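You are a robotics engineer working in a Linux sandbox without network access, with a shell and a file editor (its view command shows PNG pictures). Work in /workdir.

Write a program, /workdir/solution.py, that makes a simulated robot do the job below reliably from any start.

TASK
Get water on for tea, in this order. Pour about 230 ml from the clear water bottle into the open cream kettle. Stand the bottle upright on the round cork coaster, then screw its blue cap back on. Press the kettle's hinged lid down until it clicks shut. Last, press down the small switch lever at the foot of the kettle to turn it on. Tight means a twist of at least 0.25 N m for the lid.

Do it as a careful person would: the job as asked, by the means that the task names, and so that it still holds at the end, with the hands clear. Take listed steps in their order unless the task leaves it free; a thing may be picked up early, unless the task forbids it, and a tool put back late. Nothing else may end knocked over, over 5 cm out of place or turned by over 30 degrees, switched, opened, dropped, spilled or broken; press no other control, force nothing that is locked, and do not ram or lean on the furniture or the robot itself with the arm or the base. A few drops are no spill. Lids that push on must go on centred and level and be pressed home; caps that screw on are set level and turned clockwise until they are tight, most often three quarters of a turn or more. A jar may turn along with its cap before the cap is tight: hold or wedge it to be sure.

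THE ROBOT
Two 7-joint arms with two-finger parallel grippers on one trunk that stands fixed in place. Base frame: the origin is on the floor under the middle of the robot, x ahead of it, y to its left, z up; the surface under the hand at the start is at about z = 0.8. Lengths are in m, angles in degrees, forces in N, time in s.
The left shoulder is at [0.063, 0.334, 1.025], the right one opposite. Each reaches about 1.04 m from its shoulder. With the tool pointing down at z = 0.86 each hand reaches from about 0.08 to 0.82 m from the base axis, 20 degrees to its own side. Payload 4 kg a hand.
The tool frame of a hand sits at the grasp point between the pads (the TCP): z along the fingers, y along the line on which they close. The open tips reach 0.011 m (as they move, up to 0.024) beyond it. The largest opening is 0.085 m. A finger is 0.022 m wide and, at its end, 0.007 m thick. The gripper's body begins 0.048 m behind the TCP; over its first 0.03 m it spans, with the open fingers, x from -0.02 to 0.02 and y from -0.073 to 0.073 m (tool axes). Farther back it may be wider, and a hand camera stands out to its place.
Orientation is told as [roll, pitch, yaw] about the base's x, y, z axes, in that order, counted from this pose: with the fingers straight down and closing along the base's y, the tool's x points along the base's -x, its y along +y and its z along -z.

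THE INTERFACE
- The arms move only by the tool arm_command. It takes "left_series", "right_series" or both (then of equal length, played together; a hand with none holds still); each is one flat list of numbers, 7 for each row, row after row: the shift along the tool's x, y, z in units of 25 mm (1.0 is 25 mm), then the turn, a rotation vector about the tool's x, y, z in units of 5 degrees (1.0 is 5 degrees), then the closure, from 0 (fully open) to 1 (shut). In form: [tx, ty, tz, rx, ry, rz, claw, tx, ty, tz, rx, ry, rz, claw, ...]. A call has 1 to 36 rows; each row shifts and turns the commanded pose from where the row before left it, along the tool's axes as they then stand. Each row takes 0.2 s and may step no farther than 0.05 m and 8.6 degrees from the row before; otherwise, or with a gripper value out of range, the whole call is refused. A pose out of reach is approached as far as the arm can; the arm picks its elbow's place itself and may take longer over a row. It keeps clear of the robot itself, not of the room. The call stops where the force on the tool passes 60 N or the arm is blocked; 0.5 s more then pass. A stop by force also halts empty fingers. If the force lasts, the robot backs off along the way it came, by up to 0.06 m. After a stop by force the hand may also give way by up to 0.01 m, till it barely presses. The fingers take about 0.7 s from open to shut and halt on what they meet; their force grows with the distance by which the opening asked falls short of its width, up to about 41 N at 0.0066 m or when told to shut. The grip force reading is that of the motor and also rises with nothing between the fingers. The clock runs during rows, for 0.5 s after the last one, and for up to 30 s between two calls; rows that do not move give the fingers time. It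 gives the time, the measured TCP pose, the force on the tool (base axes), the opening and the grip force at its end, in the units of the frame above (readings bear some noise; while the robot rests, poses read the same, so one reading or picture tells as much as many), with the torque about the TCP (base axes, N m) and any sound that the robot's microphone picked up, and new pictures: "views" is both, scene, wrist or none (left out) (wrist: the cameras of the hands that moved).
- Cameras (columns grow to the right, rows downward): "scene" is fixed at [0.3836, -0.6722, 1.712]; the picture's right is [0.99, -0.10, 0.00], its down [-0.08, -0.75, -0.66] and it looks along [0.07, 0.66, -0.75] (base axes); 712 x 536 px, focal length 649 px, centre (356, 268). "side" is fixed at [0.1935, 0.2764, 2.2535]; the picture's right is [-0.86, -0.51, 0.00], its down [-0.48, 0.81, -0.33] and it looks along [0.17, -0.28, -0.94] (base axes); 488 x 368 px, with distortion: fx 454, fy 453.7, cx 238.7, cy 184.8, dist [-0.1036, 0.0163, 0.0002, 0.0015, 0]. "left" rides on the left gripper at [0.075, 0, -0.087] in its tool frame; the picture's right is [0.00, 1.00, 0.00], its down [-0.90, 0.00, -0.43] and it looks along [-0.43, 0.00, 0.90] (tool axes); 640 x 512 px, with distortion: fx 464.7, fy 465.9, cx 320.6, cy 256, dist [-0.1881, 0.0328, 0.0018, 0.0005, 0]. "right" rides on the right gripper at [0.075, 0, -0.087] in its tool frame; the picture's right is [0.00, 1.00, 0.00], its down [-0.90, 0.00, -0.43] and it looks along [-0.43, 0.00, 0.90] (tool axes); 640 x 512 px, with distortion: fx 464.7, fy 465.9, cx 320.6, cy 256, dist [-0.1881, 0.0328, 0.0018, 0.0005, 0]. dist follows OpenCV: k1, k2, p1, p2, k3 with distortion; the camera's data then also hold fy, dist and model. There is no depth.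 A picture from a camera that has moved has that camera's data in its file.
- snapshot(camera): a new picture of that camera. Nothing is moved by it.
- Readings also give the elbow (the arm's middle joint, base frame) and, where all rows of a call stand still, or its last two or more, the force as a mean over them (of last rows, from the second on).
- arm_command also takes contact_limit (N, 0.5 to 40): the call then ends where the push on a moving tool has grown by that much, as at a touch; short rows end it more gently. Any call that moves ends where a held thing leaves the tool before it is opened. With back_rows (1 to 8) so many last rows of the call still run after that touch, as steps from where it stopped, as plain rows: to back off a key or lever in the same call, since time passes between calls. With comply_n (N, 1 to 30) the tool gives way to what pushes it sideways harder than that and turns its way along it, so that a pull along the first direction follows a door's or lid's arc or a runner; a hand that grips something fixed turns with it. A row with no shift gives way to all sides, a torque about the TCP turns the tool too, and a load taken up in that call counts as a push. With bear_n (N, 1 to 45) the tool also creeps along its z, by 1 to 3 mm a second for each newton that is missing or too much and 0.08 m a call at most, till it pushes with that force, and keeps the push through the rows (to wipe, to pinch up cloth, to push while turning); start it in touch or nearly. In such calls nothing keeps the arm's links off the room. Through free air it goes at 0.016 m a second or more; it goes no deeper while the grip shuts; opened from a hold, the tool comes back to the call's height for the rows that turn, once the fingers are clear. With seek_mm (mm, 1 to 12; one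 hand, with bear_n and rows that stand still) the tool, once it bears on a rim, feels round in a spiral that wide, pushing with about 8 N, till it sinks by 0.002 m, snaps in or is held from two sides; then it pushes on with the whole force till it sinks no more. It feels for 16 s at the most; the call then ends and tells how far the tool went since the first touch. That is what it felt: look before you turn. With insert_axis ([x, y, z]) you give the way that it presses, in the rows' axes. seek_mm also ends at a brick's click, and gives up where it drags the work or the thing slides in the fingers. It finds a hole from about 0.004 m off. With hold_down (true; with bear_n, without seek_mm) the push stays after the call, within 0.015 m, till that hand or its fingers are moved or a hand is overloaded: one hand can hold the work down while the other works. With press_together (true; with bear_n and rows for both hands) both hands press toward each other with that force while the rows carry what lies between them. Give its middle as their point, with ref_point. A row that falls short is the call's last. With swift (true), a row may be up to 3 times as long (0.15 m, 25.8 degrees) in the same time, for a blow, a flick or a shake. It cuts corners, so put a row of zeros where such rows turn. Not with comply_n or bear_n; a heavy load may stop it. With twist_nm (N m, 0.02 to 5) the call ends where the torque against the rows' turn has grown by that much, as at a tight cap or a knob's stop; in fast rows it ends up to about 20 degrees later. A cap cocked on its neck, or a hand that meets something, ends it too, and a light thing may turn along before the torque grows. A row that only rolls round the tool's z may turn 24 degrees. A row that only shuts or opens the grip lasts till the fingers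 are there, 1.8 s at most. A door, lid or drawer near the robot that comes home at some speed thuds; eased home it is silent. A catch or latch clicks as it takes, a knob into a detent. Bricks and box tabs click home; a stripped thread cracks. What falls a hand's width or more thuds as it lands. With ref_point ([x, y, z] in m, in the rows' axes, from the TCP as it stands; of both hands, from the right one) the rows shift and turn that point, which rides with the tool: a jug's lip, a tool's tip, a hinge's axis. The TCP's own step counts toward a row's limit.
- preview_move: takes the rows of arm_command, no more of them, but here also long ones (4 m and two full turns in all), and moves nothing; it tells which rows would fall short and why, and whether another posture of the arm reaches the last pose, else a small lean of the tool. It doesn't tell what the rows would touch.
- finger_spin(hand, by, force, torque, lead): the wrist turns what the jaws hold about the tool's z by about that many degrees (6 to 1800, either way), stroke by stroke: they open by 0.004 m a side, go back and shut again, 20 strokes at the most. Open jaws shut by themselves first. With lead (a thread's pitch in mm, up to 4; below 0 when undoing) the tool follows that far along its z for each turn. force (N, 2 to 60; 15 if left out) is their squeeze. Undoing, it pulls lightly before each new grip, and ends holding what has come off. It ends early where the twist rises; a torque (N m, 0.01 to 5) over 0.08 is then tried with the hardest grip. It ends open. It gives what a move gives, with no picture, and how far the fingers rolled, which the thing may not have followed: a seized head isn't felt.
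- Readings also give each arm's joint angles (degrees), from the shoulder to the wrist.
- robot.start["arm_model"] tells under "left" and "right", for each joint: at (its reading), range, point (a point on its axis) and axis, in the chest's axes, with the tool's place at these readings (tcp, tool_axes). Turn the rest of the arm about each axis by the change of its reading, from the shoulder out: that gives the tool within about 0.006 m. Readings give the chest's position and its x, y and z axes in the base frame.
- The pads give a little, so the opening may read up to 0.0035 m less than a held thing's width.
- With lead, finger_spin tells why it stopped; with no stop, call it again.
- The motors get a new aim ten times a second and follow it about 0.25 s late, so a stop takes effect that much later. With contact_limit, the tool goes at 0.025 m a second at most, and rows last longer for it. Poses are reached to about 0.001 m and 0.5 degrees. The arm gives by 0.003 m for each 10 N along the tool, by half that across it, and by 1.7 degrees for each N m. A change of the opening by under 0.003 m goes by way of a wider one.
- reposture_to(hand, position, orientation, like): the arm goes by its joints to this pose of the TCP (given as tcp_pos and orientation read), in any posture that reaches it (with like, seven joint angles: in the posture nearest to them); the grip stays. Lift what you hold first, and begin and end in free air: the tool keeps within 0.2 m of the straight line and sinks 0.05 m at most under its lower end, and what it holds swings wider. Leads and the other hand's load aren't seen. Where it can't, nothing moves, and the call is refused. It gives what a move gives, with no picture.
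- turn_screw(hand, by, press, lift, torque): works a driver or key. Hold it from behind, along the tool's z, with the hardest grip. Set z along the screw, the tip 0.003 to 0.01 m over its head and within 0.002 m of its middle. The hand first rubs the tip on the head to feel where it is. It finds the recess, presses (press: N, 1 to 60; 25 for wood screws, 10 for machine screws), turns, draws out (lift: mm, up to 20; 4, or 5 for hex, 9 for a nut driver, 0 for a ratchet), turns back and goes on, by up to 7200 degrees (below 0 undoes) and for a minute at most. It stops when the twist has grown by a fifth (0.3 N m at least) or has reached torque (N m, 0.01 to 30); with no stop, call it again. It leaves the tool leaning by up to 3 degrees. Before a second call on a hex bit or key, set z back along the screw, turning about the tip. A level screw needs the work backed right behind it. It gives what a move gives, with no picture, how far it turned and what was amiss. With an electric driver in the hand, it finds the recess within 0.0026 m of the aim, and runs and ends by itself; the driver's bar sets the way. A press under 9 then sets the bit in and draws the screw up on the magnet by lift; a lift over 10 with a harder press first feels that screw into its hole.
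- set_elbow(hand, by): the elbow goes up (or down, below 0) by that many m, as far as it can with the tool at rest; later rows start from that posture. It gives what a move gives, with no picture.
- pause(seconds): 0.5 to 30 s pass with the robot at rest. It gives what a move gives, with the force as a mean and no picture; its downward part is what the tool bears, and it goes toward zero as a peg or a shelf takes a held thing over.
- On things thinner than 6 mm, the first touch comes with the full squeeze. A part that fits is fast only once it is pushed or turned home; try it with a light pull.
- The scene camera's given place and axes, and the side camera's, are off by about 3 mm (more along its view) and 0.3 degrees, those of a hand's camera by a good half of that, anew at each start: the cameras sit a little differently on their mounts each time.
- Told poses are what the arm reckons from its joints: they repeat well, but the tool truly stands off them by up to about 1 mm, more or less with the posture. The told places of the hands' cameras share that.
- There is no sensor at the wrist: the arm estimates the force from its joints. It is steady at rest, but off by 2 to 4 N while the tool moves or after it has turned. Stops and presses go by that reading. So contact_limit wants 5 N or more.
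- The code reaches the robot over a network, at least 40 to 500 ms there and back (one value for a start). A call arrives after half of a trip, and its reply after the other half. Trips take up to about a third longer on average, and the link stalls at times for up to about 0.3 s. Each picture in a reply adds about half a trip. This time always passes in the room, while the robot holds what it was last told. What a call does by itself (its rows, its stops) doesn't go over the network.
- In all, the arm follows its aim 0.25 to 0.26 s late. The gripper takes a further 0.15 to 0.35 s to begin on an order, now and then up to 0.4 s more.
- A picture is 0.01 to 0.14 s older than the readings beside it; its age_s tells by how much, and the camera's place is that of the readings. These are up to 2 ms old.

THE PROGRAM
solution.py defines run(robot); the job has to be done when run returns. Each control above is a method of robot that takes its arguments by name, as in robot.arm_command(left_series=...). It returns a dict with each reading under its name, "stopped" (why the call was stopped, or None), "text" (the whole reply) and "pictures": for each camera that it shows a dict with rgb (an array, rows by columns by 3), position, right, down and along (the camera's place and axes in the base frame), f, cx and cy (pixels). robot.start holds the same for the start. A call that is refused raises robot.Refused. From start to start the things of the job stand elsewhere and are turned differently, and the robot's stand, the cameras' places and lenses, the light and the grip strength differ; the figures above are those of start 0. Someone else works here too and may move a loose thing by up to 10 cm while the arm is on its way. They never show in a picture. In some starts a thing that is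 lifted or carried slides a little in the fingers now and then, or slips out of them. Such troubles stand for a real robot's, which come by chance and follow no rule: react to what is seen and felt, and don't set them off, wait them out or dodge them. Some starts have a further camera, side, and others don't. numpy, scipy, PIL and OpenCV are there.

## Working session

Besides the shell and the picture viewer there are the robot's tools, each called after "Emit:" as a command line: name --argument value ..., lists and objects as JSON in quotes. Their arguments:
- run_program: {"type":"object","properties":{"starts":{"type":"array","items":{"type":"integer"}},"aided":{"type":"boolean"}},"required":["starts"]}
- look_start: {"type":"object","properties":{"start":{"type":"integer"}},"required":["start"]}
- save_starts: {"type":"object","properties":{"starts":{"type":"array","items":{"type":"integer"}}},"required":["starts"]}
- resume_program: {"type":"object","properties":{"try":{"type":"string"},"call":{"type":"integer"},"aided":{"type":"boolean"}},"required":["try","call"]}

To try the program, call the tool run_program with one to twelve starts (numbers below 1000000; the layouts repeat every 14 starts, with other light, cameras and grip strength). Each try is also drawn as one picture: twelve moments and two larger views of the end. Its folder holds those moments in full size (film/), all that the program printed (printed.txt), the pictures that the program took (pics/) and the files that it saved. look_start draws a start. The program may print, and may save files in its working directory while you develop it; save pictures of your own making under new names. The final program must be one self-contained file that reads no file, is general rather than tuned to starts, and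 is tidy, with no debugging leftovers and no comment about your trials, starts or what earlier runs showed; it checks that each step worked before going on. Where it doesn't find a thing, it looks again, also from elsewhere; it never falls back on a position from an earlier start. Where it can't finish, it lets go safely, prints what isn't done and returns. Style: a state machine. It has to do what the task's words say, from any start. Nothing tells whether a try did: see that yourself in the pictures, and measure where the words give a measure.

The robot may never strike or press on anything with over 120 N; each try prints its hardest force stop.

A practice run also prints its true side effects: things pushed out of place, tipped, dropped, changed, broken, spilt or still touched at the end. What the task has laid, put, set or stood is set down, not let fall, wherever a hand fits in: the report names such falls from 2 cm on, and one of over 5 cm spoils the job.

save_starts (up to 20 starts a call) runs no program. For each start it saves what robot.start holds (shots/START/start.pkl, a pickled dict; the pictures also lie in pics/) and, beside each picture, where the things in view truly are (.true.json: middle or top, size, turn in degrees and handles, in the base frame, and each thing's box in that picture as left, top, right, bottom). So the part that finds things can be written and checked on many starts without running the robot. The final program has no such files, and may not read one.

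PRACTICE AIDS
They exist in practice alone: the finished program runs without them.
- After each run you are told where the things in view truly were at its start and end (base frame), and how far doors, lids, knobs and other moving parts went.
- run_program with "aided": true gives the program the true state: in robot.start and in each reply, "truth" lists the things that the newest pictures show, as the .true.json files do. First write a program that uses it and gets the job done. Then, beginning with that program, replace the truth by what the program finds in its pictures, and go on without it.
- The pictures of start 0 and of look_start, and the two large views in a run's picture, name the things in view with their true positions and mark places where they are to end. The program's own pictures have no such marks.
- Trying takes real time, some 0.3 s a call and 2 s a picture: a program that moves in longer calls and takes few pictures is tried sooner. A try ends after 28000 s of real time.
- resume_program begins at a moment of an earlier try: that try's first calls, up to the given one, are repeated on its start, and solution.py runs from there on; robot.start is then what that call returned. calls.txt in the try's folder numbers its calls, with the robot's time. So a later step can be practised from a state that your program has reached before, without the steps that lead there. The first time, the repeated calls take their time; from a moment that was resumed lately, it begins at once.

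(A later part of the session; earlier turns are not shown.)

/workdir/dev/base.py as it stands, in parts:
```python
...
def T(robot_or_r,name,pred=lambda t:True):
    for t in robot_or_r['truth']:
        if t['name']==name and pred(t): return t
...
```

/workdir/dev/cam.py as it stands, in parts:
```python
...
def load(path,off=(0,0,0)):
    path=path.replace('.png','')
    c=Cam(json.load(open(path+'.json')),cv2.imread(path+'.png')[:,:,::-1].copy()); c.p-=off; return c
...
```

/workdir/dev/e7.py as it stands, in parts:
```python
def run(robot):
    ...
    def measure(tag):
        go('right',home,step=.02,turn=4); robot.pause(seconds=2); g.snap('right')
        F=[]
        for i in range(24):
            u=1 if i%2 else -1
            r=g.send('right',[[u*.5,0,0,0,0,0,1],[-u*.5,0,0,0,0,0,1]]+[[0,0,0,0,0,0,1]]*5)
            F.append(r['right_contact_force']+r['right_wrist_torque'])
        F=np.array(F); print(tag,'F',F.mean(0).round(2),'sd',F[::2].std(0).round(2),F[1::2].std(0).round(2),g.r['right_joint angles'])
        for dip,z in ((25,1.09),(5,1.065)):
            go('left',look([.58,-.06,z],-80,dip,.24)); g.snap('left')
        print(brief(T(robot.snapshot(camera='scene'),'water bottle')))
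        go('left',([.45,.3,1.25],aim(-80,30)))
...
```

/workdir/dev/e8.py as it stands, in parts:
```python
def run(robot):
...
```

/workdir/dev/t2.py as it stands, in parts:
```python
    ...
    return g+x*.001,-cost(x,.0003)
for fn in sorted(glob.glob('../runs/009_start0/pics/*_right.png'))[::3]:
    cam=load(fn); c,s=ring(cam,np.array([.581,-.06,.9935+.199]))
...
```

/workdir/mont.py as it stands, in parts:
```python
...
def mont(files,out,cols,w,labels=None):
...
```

```bash
cd /workdir/dev; mkdir -p src; cat > src/a_geometry.py <<'E'
"""Get water on for tea: pour, stand the bottle on its coaster, cap it, shut the kettle, switch it on.

run() steps through the states of Job. The things are found in the pictures of the two hand cameras
by their known shapes and colours; whatever else stands on the table is mapped by stereo and avoided.
Lengths are in m, angles in degrees, volumes in ml.
"""
import math
from functools import cached_property

import cv2
import numpy as np
from scipy.optimize import minimize
from scipy.spatial import cKDTree
from scipy.spatial.transform import Rotation

# ---------------------------------------------------------------- the things

TABLE_Z = 0.8
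TABLE_AREA = ((0.26, 0.96), (-0.55, 0.70))

BOTTLE_RADIUS, BOTTLE_HEIGHT = 0.032, 0.213
RING_RADIUS, RING_HEIGHT = 0.0156, 0.201
CAP_RADIUS, CAP_HEIGHT = 0.016, 0.013
COASTER_RADIUS, COASTER_HEIGHT = 0.05, 0.006

# ---------------------------------------------------------------- geometry

UP = np.array([0.0, 0.0, 1.0])
FINGERS_DOWN = np.diag([-1.0, 1.0, -1.0])
CAMERA_MOUNT = np.array([0.075, 0.0, -0.087])
CAMERA_PITCH = 25.5


def turn(axis, degrees):
    return Rotation.from_rotvec(np.radians(degrees) * np.asarray(axis, float)).as_matrix()


def turn_between(axes, other):
    """The rotation vector, in degrees and in the first frame, that leads to the second."""
    return Rotation.from_matrix(axes.T @ other).as_rotvec(degrees=True)


def level(heading):
    """The level unit vector (or vectors) of a heading; 0 is ahead, 90 is to the left."""
    angle = np.radians(heading)
    return np.stack([np.cos(angle), np.sin(angle), np.zeros_like(angle)], axis=-1)


def heading_of(vector):
    return math.degrees(math.atan2(vector[1], vector[0]))


def aim(heading, dip):
    """Tool axes with the fingers pointing along a heading, dipped below level, and the camera on top."""
    sin, cos = math.sin(math.radians(dip)), math.cos(math.radians(dip))
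    along, top = cos * level(heading) - sin * UP, sin * level(heading) + cos * UP
    return np.column_stack([top, np.cross(along, top), along])


def camera_pose(place, heading, dip):
    """The tool pose that puts the hand's camera at a place, looking along a heading and dip."""
    axes = aim(heading, dip - CAMERA_PITCH)
    return np.asarray(place, float) - axes @ CAMERA_MOUNT, axes


def looking_at(target, heading, dip, distance):
    return camera_pose(target - distance * aim(heading, dip)[:, 2], heading, dip)


def hand_spheres(opening):
    """Spheres (x, y, z, radius) in the tool frame that cover a hand with that finger opening."""
    reach = np.interp(opening, [0.03, 0.06, 0.085], [0.024, 0.02, 0.011])
    knuckle = np.interp(opening, [0.03, 0.085], [0.052, 0.06])
    pad = opening / 2 + 0.005
    spheres = [(0, 0, z, 0.04) for z in (-0.09, -0.12, -0.15)]
    spheres += [(0, 0, z, 0.048) for z in np.arange(-0.18, -0.36, -0.03)]
    spheres += [(-0.037, 0, -0.1, 0.022), (0.08, 0, -0.1, 0.021)]
    for side in (-1, 1):
        spheres += [(x, side * pad, reach - z, 0.007) for x in (-0.005, 0.005) for z in (0.006, 0.018, 0.03)]
        spheres += [(0, side * (pad + 0.008), reach - 0.042, 0.016), (0, side * knuckle, -0.055, 0.017),
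                    (0, side * knuckle, -0.075, 0.017), (0.055, side * 0.026, -0.148, 0.022)]
    return np.array(spheres)

E
cat > src/b_view.py <<'E'

# ---------------------------------------------------------------- pictures

class View:
    """A picture of a hand's camera, with the means to look up points of the room in it."""

    def __init__(self, picture, opening):
        self.rgb = np.asarray(picture["rgb"], np.float32)
        self.origin = np.array(picture["position"], float)
        self.axes = Rotation.from_matrix(np.column_stack([picture[k] for k in ("right", "down", "along")])).as_matrix()
        self.focal = np.array([picture["f"], picture.get("fy", picture["f"])], float)
        self.centre = np.array([picture["cx"], picture["cy"]], float)
        self.dist = np.array(picture.get("dist", [0] * 5), float)
        self.free = self._not_fingers(opening)

    def _not_fingers(self, opening):
        tool_to_camera = np.array([[0, 1, 0], [-1, 0, 0], [0, 0, 1]]) @ turn([0, 1, 0], CAMERA_PITCH)
        free = np.ones(self.rgb.shape[:2], np.float32)
        for *centre, radius in hand_spheres(opening):
            local = tool_to_camera @ (centre - CAMERA_MOUNT)
            if centre[2] > -0.06:
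                column, row = self._pixels(local, clip=False)
                cv2.circle(free, (int(column), int(row)), int(1.2 * self.focal[0] * radius / local[2]), 0, -1)
        return free

    def _pixels(self, local, clip=True):
        x, y = (local[..., i] / np.maximum(local[..., 2], 1e-6) for i in (0, 1))
        k1, k2, p1, p2, k3 = self.dist
        r2 = np.minimum(x * x + y * y, 1.5)
        gain = 1 + r2 * (k1 + r2 * (k2 + r2 * k3))
        bent = np.stack([x * gain + 2 * p1 * x * y + p2 * (r2 + 2 * x * x),
                         y * gain + 2 * p2 * x * y + p1 * (r2 + 2 * y * y)], axis=-1)
        return np.clip(bent * self.focal + self.centre, -1e4, 1e4)

    def project(self, points):
        return self._pixels((np.asarray(points) - self.origin) @ self.axes)

    def sample(self, channel, points):
        """A channel's values where the points are seen; NaN outside the picture or behind the fingers."""
        pixels = self.project(points).astype(np.float32)
        grid = pixels.reshape(-1, pixels.shape[-2], 2)
        values = cv2.remap(channel, grid, None, cv2.INTER_LINEAR)
        seen = cv2.remap(self.free, grid, None, cv2.INTER_LINEAR) > 0.99
        return np.where(seen, values, np.nan).reshape(pixels.shape[:-1])

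    @cached_property
    def logs(self):
        return np.log(cv2.GaussianBlur(self.rgb, (0, 0), 0.7) + 8)

    @cached_property
    def light(self):
        return self.logs.mean(axis=2)

    @cached_property
    def blue(self):
        return self.logs[..., 2] - (self.logs[..., 0] + self.logs[..., 1]) / 2

E
cat > data.py <<'E'
import sys,glob,json,pickle,os,time,warnings
warnings.filterwarnings('ignore')
sys.path.insert(0,'/workdir')
for f in sorted(glob.glob('/workdir/dev/src/*.py')): exec(compile(open(f).read(),f,'exec'))
from mont import mont
np.set_printoptions(suppress=True,precision=4,linewidth=200)
def pic(fn):
    fn=fn.replace('.png',''); d=json.load(open(fn+'.json')); d['rgb']=cv2.imread(fn+'.png')[:,:,::-1].copy(); return d
def survey(s):
    d=f'/workdir/runs/{"010" if s in (1,6) else "011"}_start{s}'
    f=sorted(x for x in glob.glob(d+'/pics/*.png') if x.endswith(('left.png','right.png')) and '/000_' not in x)
    return [View(pic(x),.085) for x in f]
def truth(s):
    th={}
    for f in glob.glob(f'/workdir/shots/{s}/pics/*.true.json'):
        for t in json.load(open(f))['things']: th[t['name']]=t
    k=np.array(th['kettle']['centre'][:2])+[0,.034]; off=np.round((k-[.55,-.25])/.05)*.05
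    return dict(bottle=np.array(th['water bottle']['centre'][:2]),coaster=np.array(th['coaster'].get('top',th['coaster'].get('centre'))[:2]),kettle=k,cap=off+[.53,.17],off=off)
def show(fn,im): cv2.imwrite('/workdir/v/'+fn,np.clip(im,0,255).astype('u1')[...,::-1] if im.ndim==3 else np.clip(im,0,255).astype('u1'))
E
cat ../mont.py; cat > t5.py <<'E'
from data import *
ims=[]
for s in (0,5,9,11):
    V=survey(s)
    for i in (1,7):
        v=V[i]; ims.append(v.rgb*(.6+.4*v.free[...,None])+40*(1-v.free[...,None]))
    ims.append(np.dstack([128+200*V[7].blue]*3))
    ims.append(np.dstack([128+200*V[3].blue]*3))
show('a.png',np.vstack([np.hstack([cv2.resize(x,(480,384),interpolation=cv2.INTER_AREA) for x in ims[i:i+4]]) for i in range(0,16,4)]))
E
python3 t5.py
```

```text
import sys,cv2,numpy as np
def mont(files,out,cols,w,labels=None):
    ims=[]
    for i,f in enumerate(files):
        im=cv2.imread(f) if isinstance(f,str) else f
        h=int(im.shape[0]*w/im.shape[1]); im=cv2.resize(im,(w,h),interpolation=cv2.INTER_AREA if w<im.shape[1] else cv2.INTER_CUBIC)
        if labels: cv2.putText(im,str(labels[i]),(4,16),0,0.55,(0,255,255),2)
        ims.append(im)
    H=max(i.shape[0] for i in ims)
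    ims=[np.pad(i,((0,H-i.shape[0]),(0,0),(0,0))) for i in ims]
    while len(ims)%cols: ims.append(np.zeros_like(ims[0]))
    cv2.imwrite(out,np.vstack([np.hstack(ims[i:i+cols]) for i in range(0,len(ims),cols)]))
if __name__=='__main__':
    mont(sys.argv[4:],sys.argv[1],int(sys.argv[2]),int(sys.argv[3]),[f[-28:] for f in sys.argv[4:]])
```

View /workdir/v/a.png

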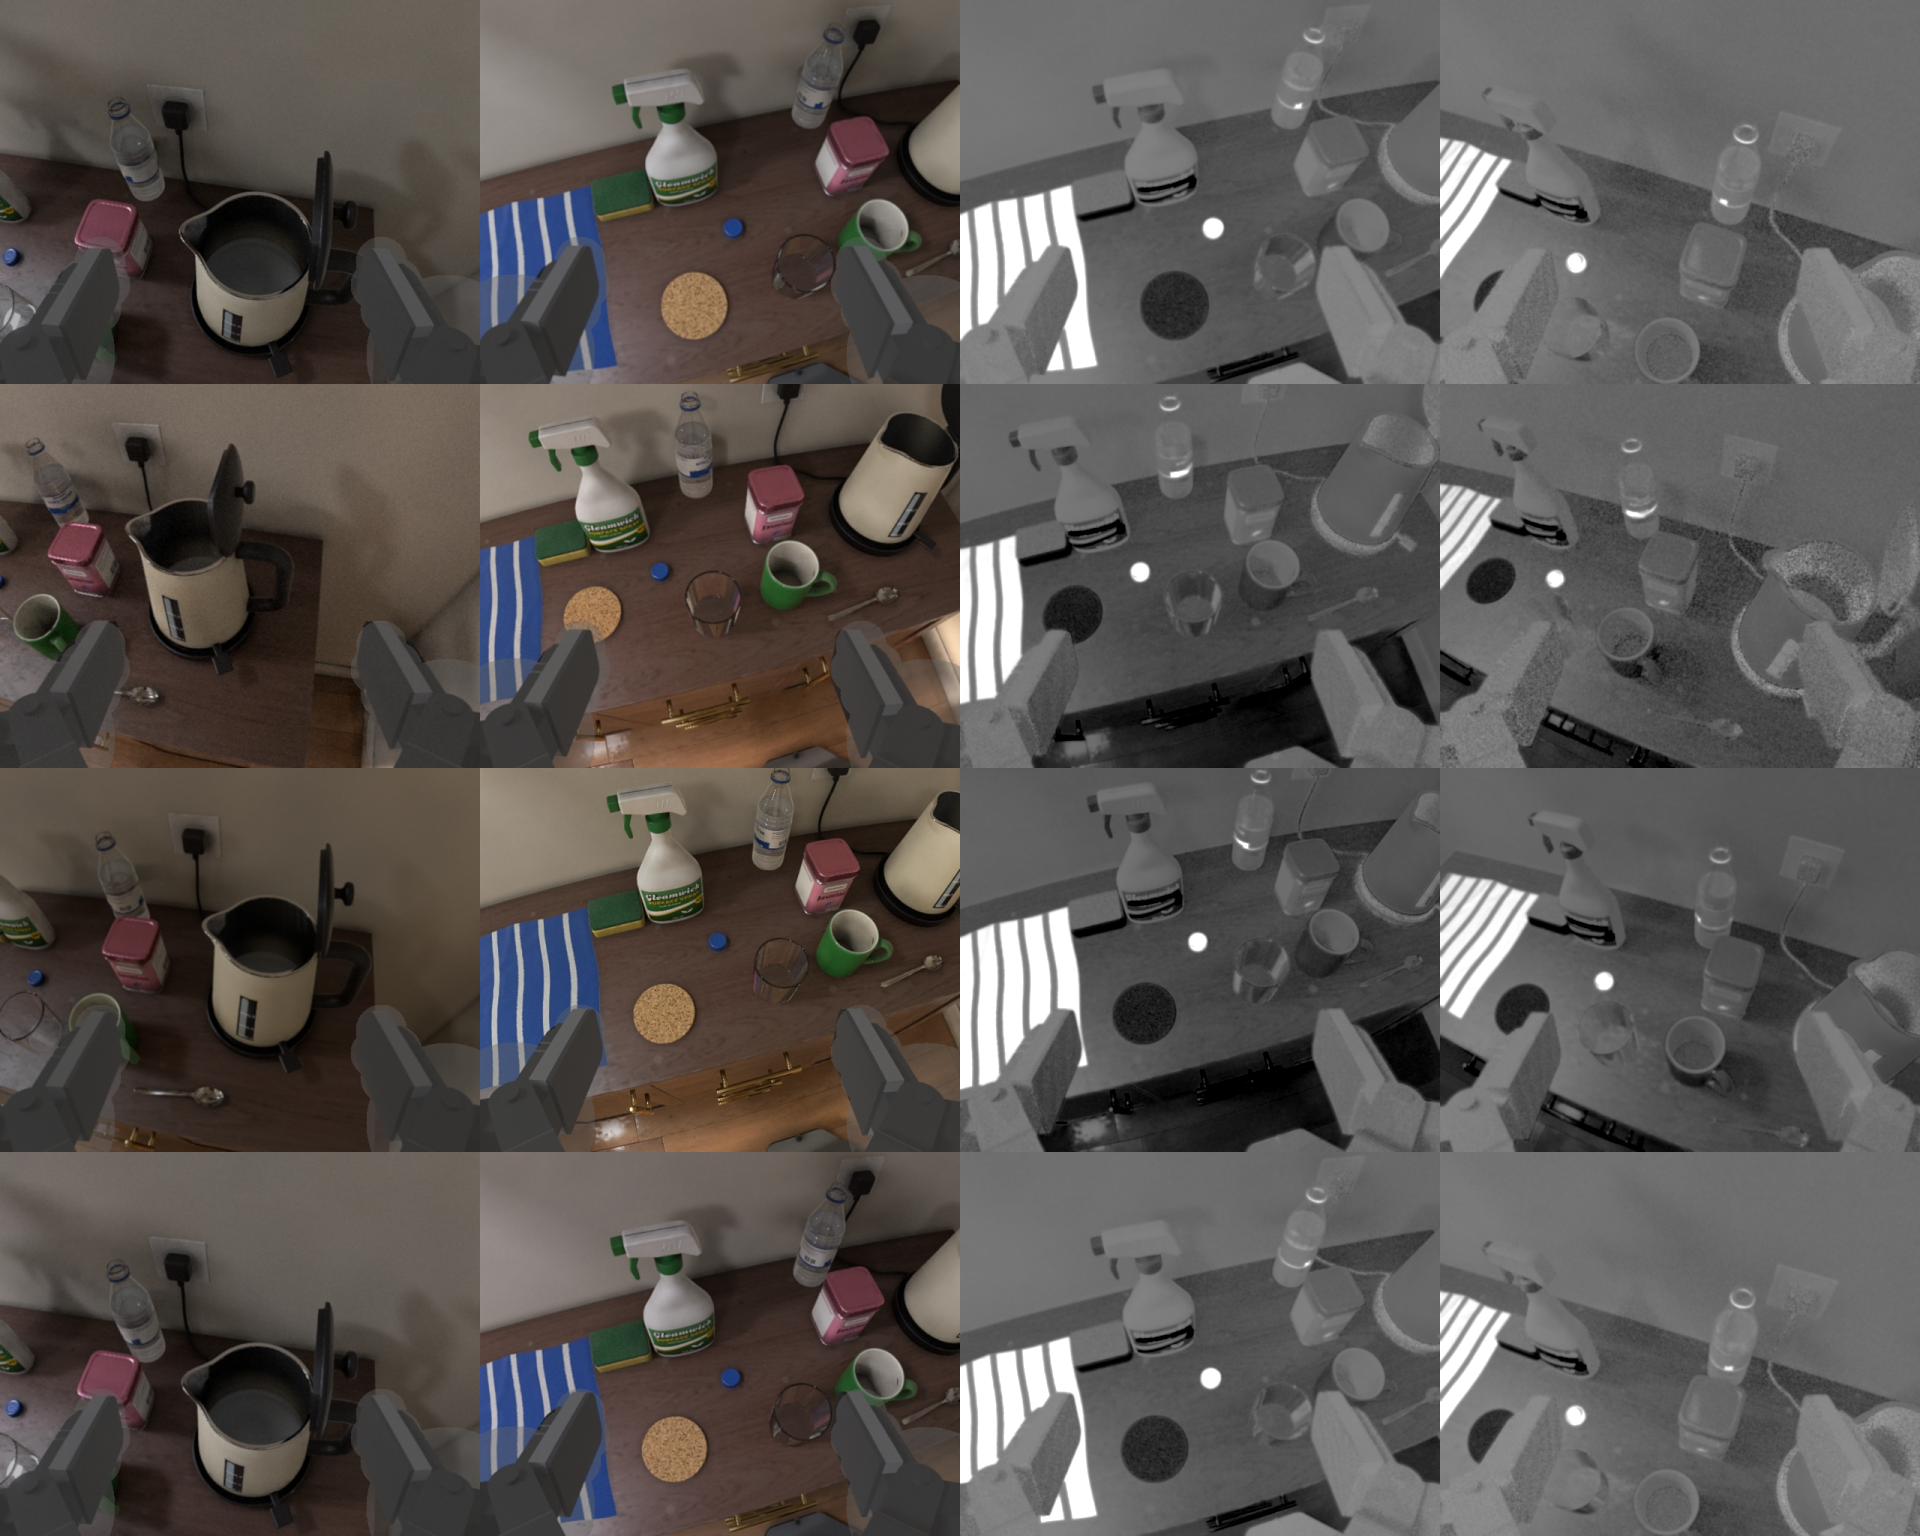

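```bash
cd /workdir/dev; cat > t6.py <<'E'
from data import *
ims=[]
def rgbs(v,P): return np.nan_to_num(np.dstack([v.sample(np.ascontiguousarray(v.rgb[...,c]),P) for c in range(3)]))
for s,i in ((2,1),(2,9),(10,1),(10,9)):
    v=survey(s)[i]; k=np.r_[truth(s)['kettle'],0]
    a=np.linspace(60,260,401); z=np.linspace(1.03,.81,441)
    r=np.interp(z,[.83,1.012],[.073,.0585])
    P=k+r[:,None,None]*level(a)[None]+z[:,None,None]*UP
    im=rgbs(v,P)*1.5
    for zz in np.arange(.82,1.03,.02): y=int((1.03-zz)*2000); im[y,:12]=255; cv2.putText(im,'%.2f'%zz,(12,y+4),0,.4,(255,255,0))
    for aa in range(60,260,20): x=(aa-60)*2; im[-10:,x]=255; cv2.putText(im,str(aa),(x,428),0,.4,(255,255,0))
    ims.append(im)
top=[]
for s,i,z in ((2,1,1.012),(10,1,1.012),(2,1,.842),(10,1,.842)):
    v=survey(s)[i]; k=np.r_[truth(s)['kettle'],z]
    g=np.linspace(.14,-.14,401); P=k+np.dstack([*np.meshgrid(g,g,indexing='ij'),np.zeros((401,401))])
    im=rgbs(v,P)*2
    for r in (.0585,.073,.082,.115): cv2.circle(im,(200,200),int(r/.28*400),(255,0,0))
    top.append(im)
show('a.png',np.vstack([np.hstack(ims),np.hstack(top)]))
E
python3 t6.py
```

```text
(no output)
```

View /workdir/v/a.png

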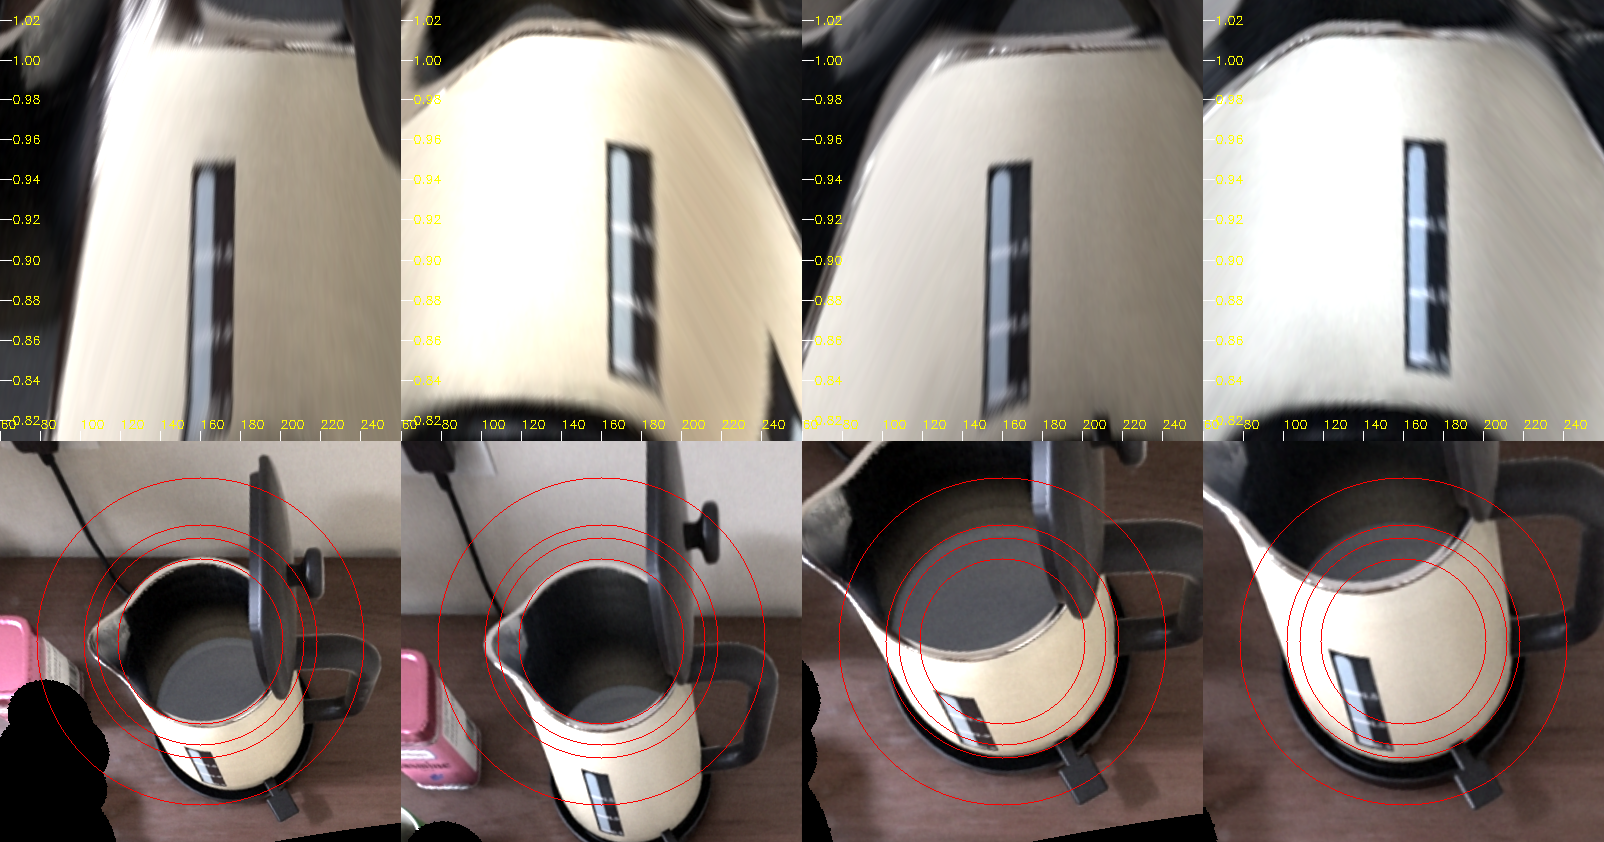

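```bash
cd /workdir/dev; cat > src/c_match.py <<'E'

# ---------------------------------------------------------------- finding things

class Marks:
    """Probes on a thing, in its own frame: a channel is higher at each high point than at its low points.

    A probe counts only from the side that its normal faces; a zero normal faces all sides.
    """

    def __init__(self, channel, contrast, high, lows, normals=None):
        self.channel, self.contrast = channel, contrast
        self.points = np.array([high, *lows], np.float32)
        self.normals = np.zeros_like(high) if normals is None else normals

    def agreement(self, view, places, axes):
        """For each place of the thing: the summed agreement (-1 to 1 a probe), and the probes seen and facing."""
        points, normals = self.points @ axes.T, self.normals @ axes.T
        facing = (view.origin - places) @ normals.T >= (points[0] * normals).sum(axis=1)
        values = view.sample(getattr(view, self.channel), places[:, None, None] + points)
        step = np.clip((values[:, 0] - values[:, 1:].max(axis=1)) / self.contrast, -1, 1)
        seen = facing & np.isfinite(step)
        return np.array([np.where(seen, step, 0).sum(axis=1), seen.sum(axis=1), facing.sum(axis=1)])


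def score(shape, views, places, axes=np.eye(3), doubt=0.0):
    """How well a shape (a list of Marks) fits each place, from -1 to 1; few views count for less by the doubt."""
    places = np.atleast_2d(places)
    total, weight = np.zeros(len(places)), np.zeros(len(places))
    for view in views:
        pixels = view.project(places + axes @ shape[0].points[0].mean(axis=0))
        near = np.flatnonzero((np.abs(pixels - view.centre) < 1.3 * view.centre).all(axis=1))
        for chunk in np.array_split(near, len(near) // 4000 + 1) if len(near) else []:
            agreed, seen, facing = sum(marks.agreement(view, places[chunk], axes) for marks in shape)
            total[chunk] += agreed / np.maximum(facing, 1)
            weight[chunk] += seen / np.maximum(facing, 1)
    return total / np.maximum(weight + doubt, 0.7)

E
cat > t7.py <<'E'
from data import *
S=[(survey(s),np.r_[truth(s)['kettle'],.8]) for s in (0,2,3,4,5,8,10,12)]
A=turn(UP,90)
def foot(p,m):
    r,z=p; n=level(np.arange(0,360,7.5)); return [Marks('light',3,n*(r-m)+z*UP,[n*(r+m)+z*UP],n)]
def rim(p,m):
    r,z=p; n=level(np.arange(45,140,5)); return [Marks('light',3,n*(r+m)+z*UP,[n*(r-m)+z*UP],n)]
def rim2(p,m):
    r,z=p; n=level(np.r_[np.arange(45,140,5),-np.arange(45,140,5)]); return [Marks('light',3,n*(r+m)+z*UP,[n*(r-m)+z*UP])]
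def gauge(p,m):
    a,w,r0,z0,r1,z1=p; n=level(a*1000); t=level(a*1000+90); b=n*r0+z0*UP; e=n*r1+z1*UP
    u=np.linspace(.08,.92,8)[:,None]; mid=b+u*(e-b); up=(e-b)/np.linalg.norm(e-b); x=np.linspace(-.7,.7,4)[:,None]*w*t
    P=np.vstack([mid+w*t,mid-w*t,e+x,b+x]); O=np.vstack([np.tile(t,(8,1)),np.tile(-t,(8,1)),np.tile(up*2,(4,1)),np.tile(-up*2,(4,1))])
    return [Marks('light',3,P+m*O,[P-m*O],np.tile(n,(24,1)))]
for f,p in ((foot,[.077,.035]),(rim,[.0585,.21]),(rim2,[.0585,.21]),(gauge,[.078,.012,.077,.055,.068,.165])):
    p=np.array(p)
    for m in (.004,.002,.001):
        c=lambda x:-np.mean([score(f(x,m),V,k,A)[0] for V,k in S])
        p=minimize(c,p,method='Nelder-Mead',options=dict(initial_simplex=p+np.vstack([0*p,np.eye(len(p))*m]),xatol=1e-4,fatol=1e-3)).x
        print(f.__name__,m,p,-3*c(p))
E
python3 - <<'E'
import re
s=open('src/b_view.py').read()
s=s.replace("grid = pixels.reshape(-1, pixels.shape[-2], 2)","grid = pixels.reshape(len(pixels), -1, 2)")
open('src/b_view.py','w').write(s)
E
time python3 t7.py
```

```text
foot 0.004 [0.0795 0.0348] 1.8374505131218821
foot 0.002 [0.0797 0.0355] 1.2123552729275677
foot 0.001 [0.08   0.0363] 0.6550677075174267
rim 0.004 [0.0575 0.2137] 1.0919754291091992
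rim 0.002 [0.0572 0.2135] 0.6837507451623916
rim 0.001 [0.0573 0.2146] 0.37189172769640105
rim2 0.004 [0.0553 0.2104] 1.0290506379157398
rim2 0.002 [0.0555 0.2104] 0.6946993773337902
rim2 0.001 [0.0554 0.2103] 0.38684832092546845
gauge 0.004 [0.0775 0.0128 0.0765 0.0577 0.0638 0.1589] 0.7201936931531929
gauge 0.002 [0.0783 0.0125 0.0753 0.0589 0.0641 0.16  ] 0.4850755004911967
gauge 0.001 [0.0786 0.0122 0.0753 0.0598 0.0639 0.1595] 0.27726732456371916
real	0m11.937s
user	0m10.976s
sys	0m1.103s
```

```bash
cd /workdir/dev; cat >> src/c_match.py <<'E'

def grid(centre, reach, pitch):
    """Places on a level grid round a centre; the reach may differ in x and y."""
    xs, ys = (pitch * np.arange(-round(r / pitch), round(r / pitch) + 1) for r in np.broadcast_to(reach, 2))
    return centre + np.stack(np.meshgrid(xs, ys, [0.0]), axis=-1).reshape(-1, 3)


def refine(thing, views, place, margin, axes=np.eye(3)):
    """Slides a thing over its plane to the best fit, with probes ever closer to its edges."""
    finest = max(0.0005, 1.5 * min(np.linalg.norm(view.origin - place) / view.focal[0] for view in views))
    while True:
        places = grid(place, margin, margin / 4)
        place = places[score(thing(margin), views, places, axes).argmax()]
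        if margin <= finest:
            return place
        margin = max(margin / 2, finest)


def search(thing, views, centre, reach, margin, axes=np.eye(3)):
    """The place round a centre that fits a thing best, and its score."""
    shape, doubt = thing(margin), 0.15 * (len(views) - 1)
    places = grid(centre, reach, margin)
    scores = score(shape, views, places, axes, doubt)
    found = []
    for _ in range(4):
        peak = places[scores.argmax()]
        scores[np.linalg.norm(places - peak, axis=1) < 4 * margin] = -1
        place = refine(thing, views, peak, margin, axes)
        found.append((place, score(shape, views, place, axes, doubt)[0]))
    return max(found, key=lambda entry: entry[1])


def outline(channel, contrast, radius, bottom, top, margin, count=16):
    """The outline of an upright cylinder seen from above: its near bottom edge and its far top edge."""
    out = np.tile(level(np.arange(count) * 360 / count), (2, 1))
    side = np.repeat([[1], [-1]], count, axis=0)
    edge = radius * out + np.where(side > 0, bottom, top) * UP
    return Marks(channel, contrast, edge - margin * out, [edge + margin * out], side * out)


def cap_shape(margin):
    return [outline("blue", 0.6, CAP_RADIUS, 0, CAP_HEIGHT, margin)]


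def coaster_shape(margin):
    return [outline("cork", 0.5, COASTER_RADIUS, 0, COASTER_HEIGHT, margin, 24)]


def ring_shape(margin):
    """The blue ring on the bottle's neck, about its own middle: a line from afar, an outline from close by."""
    if margin < 0.002:
        return [outline("blue", 0.5, RING_RADIUS, -0.002, 0.002, margin)]
    out = level(np.arange(0, 360, 30))
    return [Marks("blue", 0.25, 0.0143 * out, [0.022 * out, 0.005 * out])]


def kettle_foot(margin):
    out = level(np.arange(0, 360, 15))
    edge = 0.08 * out + 0.036 * UP
    return [Marks("light", 1.0, edge - margin * out, [edge + margin * out], out)]


def kettle_rim(margin):
    out = level(np.r_[45:140:15, -45:-140:-15])
    edge = 0.0555 * out + KETTLE_HEIGHT * UP
    return [Marks("light", 0.7, edge + min(margin, 0.003) * out, [edge - margin * out])]


def kettle_gauge(margin):
    out, across = level(78.3), level(168.3)
    middle = np.linspace(0.075 * out + 0.066 * UP, 0.065 * out + 0.153 * UP, 8)
    side = np.repeat([across, -across], 8, axis=0)
    edge = np.tile(middle, (2, 1)) + 0.0124 * side
    return [Marks("light", 0.7, edge + margin * side, [edge - margin * side], np.tile(out, (16, 1)))]

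E
python3 - <<'E'
s=open('src/b_view.py').read()
s+='''    @cached_property
    def cork(self):
        return cv2.GaussianBlur(self.light / 2 - self.blue, (0, 0), 1.0)

'''
open('src/b_view.py','w').write(s.replace("/ 2\n\n\n    @cached","/ 2\n\n    @cached"))
s=open('src/a_geometry.py').read()
s=s.replace("COASTER_RADIUS, COASTER_HEIGHT = 0.05, 0.006\n","COASTER_RADIUS, COASTER_HEIGHT = 0.05, 0.006\nKETTLE_HEIGHT = 0.21\n")
open('src/a_geometry.py','w').write(s)
E
cat > t8.py <<'E'
from data import *
C=np.array([.61,.075,.8]); RE=(.35,.625)
for s in range(14):
    V=survey(s); T=truth(s); out=[]; t0=time.time()
    for name,f,z,m in (('bottle',ring_shape,.201,.003),('cap',cap_shape,0,.005),('coaster',coaster_shape,0,.006),('kettle',lambda m:kettle_foot(m)+[outline('light',-.7,.0555,.21,.21,m)],0,.006)):
        p,sc=search(f,V,C+z*UP,RE,m)
        P=grid(C+z*UP,RE,m); P=P[np.linalg.norm(P-p,axis=1)>.04]; s2=score(f(m),V,P,doubt=1.35).max()
        out.append('%s %s %.2f/%.2f'%(name,np.round((p[:2]-T[name])*1000,1),sc,s2))
    print(s,*out,round(time.time()-t0),sep=' | ',flush=True)
E
python3 t8.py
```

```text
0 | bottle [-0.3  0.6] 0.50/0.09 | cap [0.5 0.8] 0.82/0.52 | coaster [0.5 1.3] 0.69/0.25 | kettle [ 0.3 -1.7] 0.71/0.17 | 22
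1 | bottle [-5.6 -1.8] 0.23/0.08 | cap [-0.8 -0. ] 0.86/0.51 | coaster [-0.6  0.8] 0.72/0.30 | kettle [-3.7  0.2] 0.68/0.19 | 24
2 | bottle [-1.6 -2. ] 0.57/0.16 | cap [ 1.7 -1.7] 0.81/0.47 | coaster [ 1.7 -1.4] 0.62/0.26 | kettle [ 0.5 -1.9] 0.70/0.15 | 19
3 | bottle [-0.6  2.3] 0.66/0.09 | cap [1.9 2.4] 0.87/0.50 | coaster [2.2 2.5] 0.77/0.28 | kettle [ 1.2 -0.2] 0.74/0.14 | 18
4 | bottle [-1.2  0.6] 0.60/0.10 | cap [-0.2  1.7] 0.84/0.54 | coaster [-0.1  2.5] 0.69/0.26 | kettle [ 0.7 -1.2] 0.72/0.16 | 20
5 | bottle [1.1 1.8] 0.54/0.09 | cap [2.6 3.3] 0.84/0.47 | coaster [3. 4.] 0.75/0.24 | kettle [1.8 0. ] 0.76/0.18 | 18
6 | bottle [0.6 2.1] 0.53/0.10 | cap [0.6 2.5] 0.84/0.48 | coaster [-0.3  2.8] 0.76/0.27 | kettle [ 1.8 -1.1] 0.74/0.16 | 17
7 | bottle [-2.2 -1.8] 0.52/0.08 | cap [ 1.2 -0.5] 0.83/0.49 | coaster [ 1.9 -0.5] 0.73/0.26 | kettle [ 0. -2.] 0.70/0.14 | 16
8 | bottle [-2.4  0.4] 0.45/0.10 | cap [1.1 2.3] 0.84/0.52 | coaster [1.2 2.1] 0.73/0.26 | kettle [0.2 0.2] 0.73/0.16 | 17
9 | bottle [0.1 0.6] 0.52/0.11 | cap [1.9 0.6] 0.86/0.51 | coaster [2.  0.8] 0.78/0.31 | kettle [ 1.  -0.3] 0.78/0.15 | 17
10 | bottle [ 0.7 -0.1] 0.43/0.09 | cap [1.6 1.4] 0.84/0.51 | coaster [2.4 1.8] 0.72/0.29 | kettle [-1.8  1.5] 0.74/0.15 | 18
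11 | bottle [0.6 2.5] 0.58/0.08 | cap [1.9 2.7] 0.83/0.52 | coaster [1.3 2.4] 0.69/0.25 | kettle [2. 1.] 0.71/0.14 | 17
12 | bottle [1.1 0.3] 0.54/0.08 | cap [3.1 0.5] 0.71/0.42 | coaster [3.4 0.6] 0.52/0.24 | kettle [0.6 1.5] 0.70/0.18 | 17
13 | bottle [-1.1 -0.4] 0.60/0.09 | cap [ 1.1 -0. ] 0.85/0.50 | coaster [1.5 0.3] 0.77/0.29 | kettle [ 0.5 -0.6] 0.73/0.16 | 16
```

```bash
cd /workdir/dev; ls src; cat > src/d_clutter.py <<'E'

# ---------------------------------------------------------------- mapping the clutter

def stereo_points(view, others):
    """Points of the room where a view's texture is matched by other views, by a sweep through depth."""
    rows, columns = np.mgrid[1:view.rgb.shape[0]:2, 1:view.rgb.shape[1]:2]
    rays = view.rays(np.stack([columns, rows], axis=-1)).astype(np.float32)

    def centred(image):
        image = np.nan_to_num(image)
        mean = cv2.blur(image, (5, 5))
        return image, mean, np.maximum(cv2.blur(image * image, (5, 5)) - mean * mean, 0)

    own = view.sample(view.soft, view.origin + rays)
    image, mean, variance = centred(own)
    nearness = np.linspace(1 / 0.85, 1 / 0.2, 110)
    costs = np.empty((len(nearness), *image.shape), np.float32)
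    for cost, inverse in zip(costs, nearness):
        points, matches = view.origin + rays / inverse, []
        for other in others:
            seen = other.sample(other.soft, points)
            image2, mean2, variance2 = centred(seen)
            match = (cv2.blur(image * image2, (5, 5)) - mean * mean2) / np.sqrt((variance + 3e-4) * (variance2 + 3e-4))
            matches.append(np.where(np.isfinite(cv2.blur(seen + own, (1, 1))), match, 0))
        cost[:] = -np.sort(matches, axis=0)[-2:].mean(axis=0) * (points[..., 2] > TABLE_Z - 0.02)
    best = costs.argmin(axis=0)
    rival = np.where(np.abs(np.arange(len(nearness))[:, None, None] - best) > 3, costs, 0).min(axis=0)
    least = costs.min(axis=0)
    sure = (least < -0.8) & (least < rival - 0.08)
    return view.origin + rays[sure] / nearness[best[sure], None]

E
python3 - <<'E'
s=open('src/b_view.py').read()
s=s.replace('''    def sample(self''','''    def rays(self, pixels):
        """The directions in which pixels look, each of unit depth."""
        matrix = np.array([[self.focal[0], 0, self.centre[0]], [0, self.focal[1], self.centre[1]], [0, 0, 1]])
        flat = cv2.undistortPoints(np.reshape(pixels, (-1, 1, 2)).astype(float), matrix, self.dist)[:, 0]
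        return (np.column_stack([flat, np.ones(len(flat))]) @ self.axes.T).reshape(*np.shape(pixels)[:-1], 3)

    def sample(self''')
s+='''    @cached_property
    def soft(self):
        return cv2.GaussianBlur(self.light, (0, 0), 0.8)

'''
open('src/b_view.py','w').write(s)
E
cat > t9.py <<'E'
from data import *
ims=[]
for s in (12,5):
    V=survey(s); T=truth(s); t0=time.time(); C=[]
    for i in (1,3,6,8):
        o=[j for j in (i-1,i+1,i-2,i+2) if 0<=j<10 and j//5==i//5][:3]
        C.append(stereo_points(V[i],[V[j] for j in o]))
    print(time.time()-t0,[len(c) for c in C])
    P=np.vstack(C); P[:,:2]-=T['off']; P=P[P[:,2]>.83]; P=P[np.argsort(P[:,2])]
    im=np.zeros((600,1100,3),'u1'); col=cv2.applyColorMap(np.clip((P[:,2]-.8)/.35*255,0,255).astype('u1'),cv2.COLORMAP_TURBO)[:,0]
    for p,c in zip(P,col): cv2.circle(im,(int((.6-p[1])*1000),int((.88-p[0])*1000)),1,c.tolist(),-1)
    ims.append(im)
cv2.imwrite('../v/a.png',np.vstack(ims))
E
python3 t9.py
```

```text
a_geometry.py
b_view.py
c_match.py
13.120700120925903 [2955, 0, 0, 3472]
13.971863746643066 [4803, 0, 0, 6147]
```

View /workdir/v/a.png

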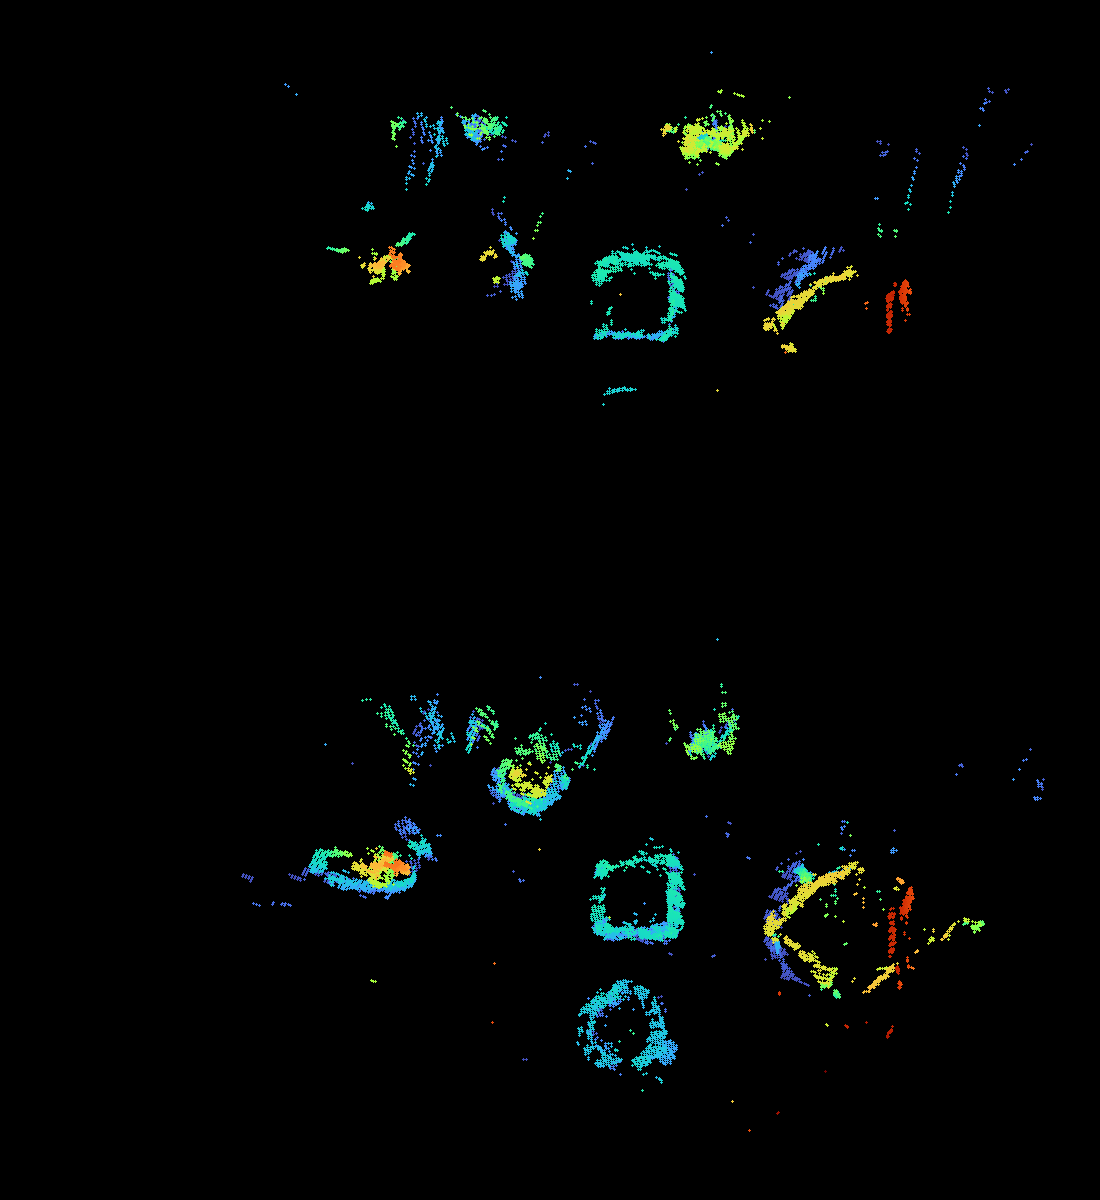

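```bash
cd /workdir/dev; cat > src/d_clutter.py <<'E'

# ---------------------------------------------------------------- mapping the clutter

FLAT_CAMERA = np.array([[230.0, 0, 175], [0, 230, 135], [0, 0, 1]])
FLAT_SIZE = (350, 270)


def stereo_points(view, others):
    """Points of the room at which other views match a view's texture, found by a sweep through depth."""
    rays = np.dstack([*np.meshgrid(*map(np.arange, FLAT_SIZE)), np.ones(FLAT_SIZE[::-1])])
    rays = rays @ np.linalg.inv(FLAT_CAMERA).T
    flat = [each.sample(each.soft, each.origin + rays @ each.axes.T) for each in (view, *others)]
    rays = rays @ view.axes.T

    def window(image):
        return cv2.boxFilter(image, -1, (5, 5))

    def moments(image):
        whole = window(np.isfinite(image).astype(np.float32)) > 0.99
        image = cv2.patchNaNs(image.copy(), 0)
        mean = window(image)
        return image, mean, whole / np.sqrt(np.abs(window(image * image) - mean * mean) + 3e-4)

    image, mean, gain = moments(flat[0])
    nearness = np.linspace(1 / 0.85, 1 / 0.2, 120)
    fits = np.empty((len(nearness), *image.shape), np.float32)
    for fit, inverse in zip(fits, nearness):
        first = second = np.zeros_like(image)
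        for other, picture in zip(others, flat[1:]):
            plane = other.axes.T @ (view.axes + inverse * np.outer(view.origin - other.origin, UP))
            warped = cv2.warpPerspective(picture, FLAT_CAMERA @ plane @ np.linalg.inv(FLAT_CAMERA), FLAT_SIZE,
                                         flags=cv2.INTER_LINEAR | cv2.WARP_INVERSE_MAP, borderValue=np.nan)
            image2, mean2, gain2 = moments(warped)
            match = (window(image * image2) - mean * mean2) * gain * gain2
            first, second = np.maximum(first, match), np.maximum(second, np.minimum(first, match))
        fit[:] = (first + second) / 2
    best, top = fits.argmax(axis=0), fits.max(axis=0)
    fits[np.abs(np.arange(len(nearness), dtype=np.int16)[:, None, None] - best.astype(np.int16)) <= 4] = 0
    sure = (top > 0.75) & (top > fits.max(axis=0) + 0.05)
    return view.origin + rays[sure] / nearness[best[sure], None]


def map_clutter(sweeps):
    """The points above the table on which at least three views agree; a sweep is one camera's row of views."""
    clouds = []
    for views in sweeps:
        for view in views:
            others = sorted(views, key=lambda other: np.linalg.norm(other.origin - view.origin))[1:4]
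            points = stereo_points(view, others)
            clouds.append(points[points[:, 2] > TABLE_Z + 0.025])
    points = np.vstack(clouds)
    votes = sum(cKDTree(cloud).query(points, distance_upper_bound=0.005)[0] < np.inf for cloud in clouds)
    return np.unique(np.round(points[votes >= 3] / 0.004), axis=0) * 0.004

E
python3 - <<'E'
s=open('src/b_view.py').read()
i=s.index('    def rays(self'); j=s.index('    def sample(self')
open('src/b_view.py','w').write(s[:i]+s[j:])
E
cat > t9.py <<'E'
from data import *
ims=[]
for s in map(int,sys.argv[1:]):
    V=survey(s); T=truth(s); t0=time.time()
    P=map_clutter([V[:5],V[5:]]); np.save(f'cloud{s}.npy',P)
    print(time.time()-t0,len(P))
    P[:,:2]-=T['off']; P=P[np.argsort(P[:,2])]
    im=np.zeros((520,950,3),'u1'); col=cv2.applyColorMap(np.clip((P[:,2]-.8)/.35*255,0,255).astype('u1'),cv2.COLORMAP_TURBO)[:,0]
    px=lambda p:(int((.5-p[1])*1000),int((.84-p[0])*1000))
    for p,c in zip(P,col): cv2.circle(im,px(p),2,c.tolist(),-1)
    for c,r in (((.43,.1),40),((.44,-.04),39),((.55,-.25),58),(T['bottle']-T['off'],32),((.53,.17),16)): cv2.circle(im,px(c),r,(255,255,255))
    cv2.rectangle(im,px((.591,.175)),px((.649,.285)),(255,255,255)); cv2.line(im,px((.76,.5)),px((.76,-.5)),(255,255,255))
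    ims.append(im)
mont(ims,'../v/a.png',2,950)
E
python3 t9.py 12 5 0 9
```

```text
8.107701539993286 14228
8.676559209823608 20757
8.42763376235962 16249
8.944452285766602 20054
```

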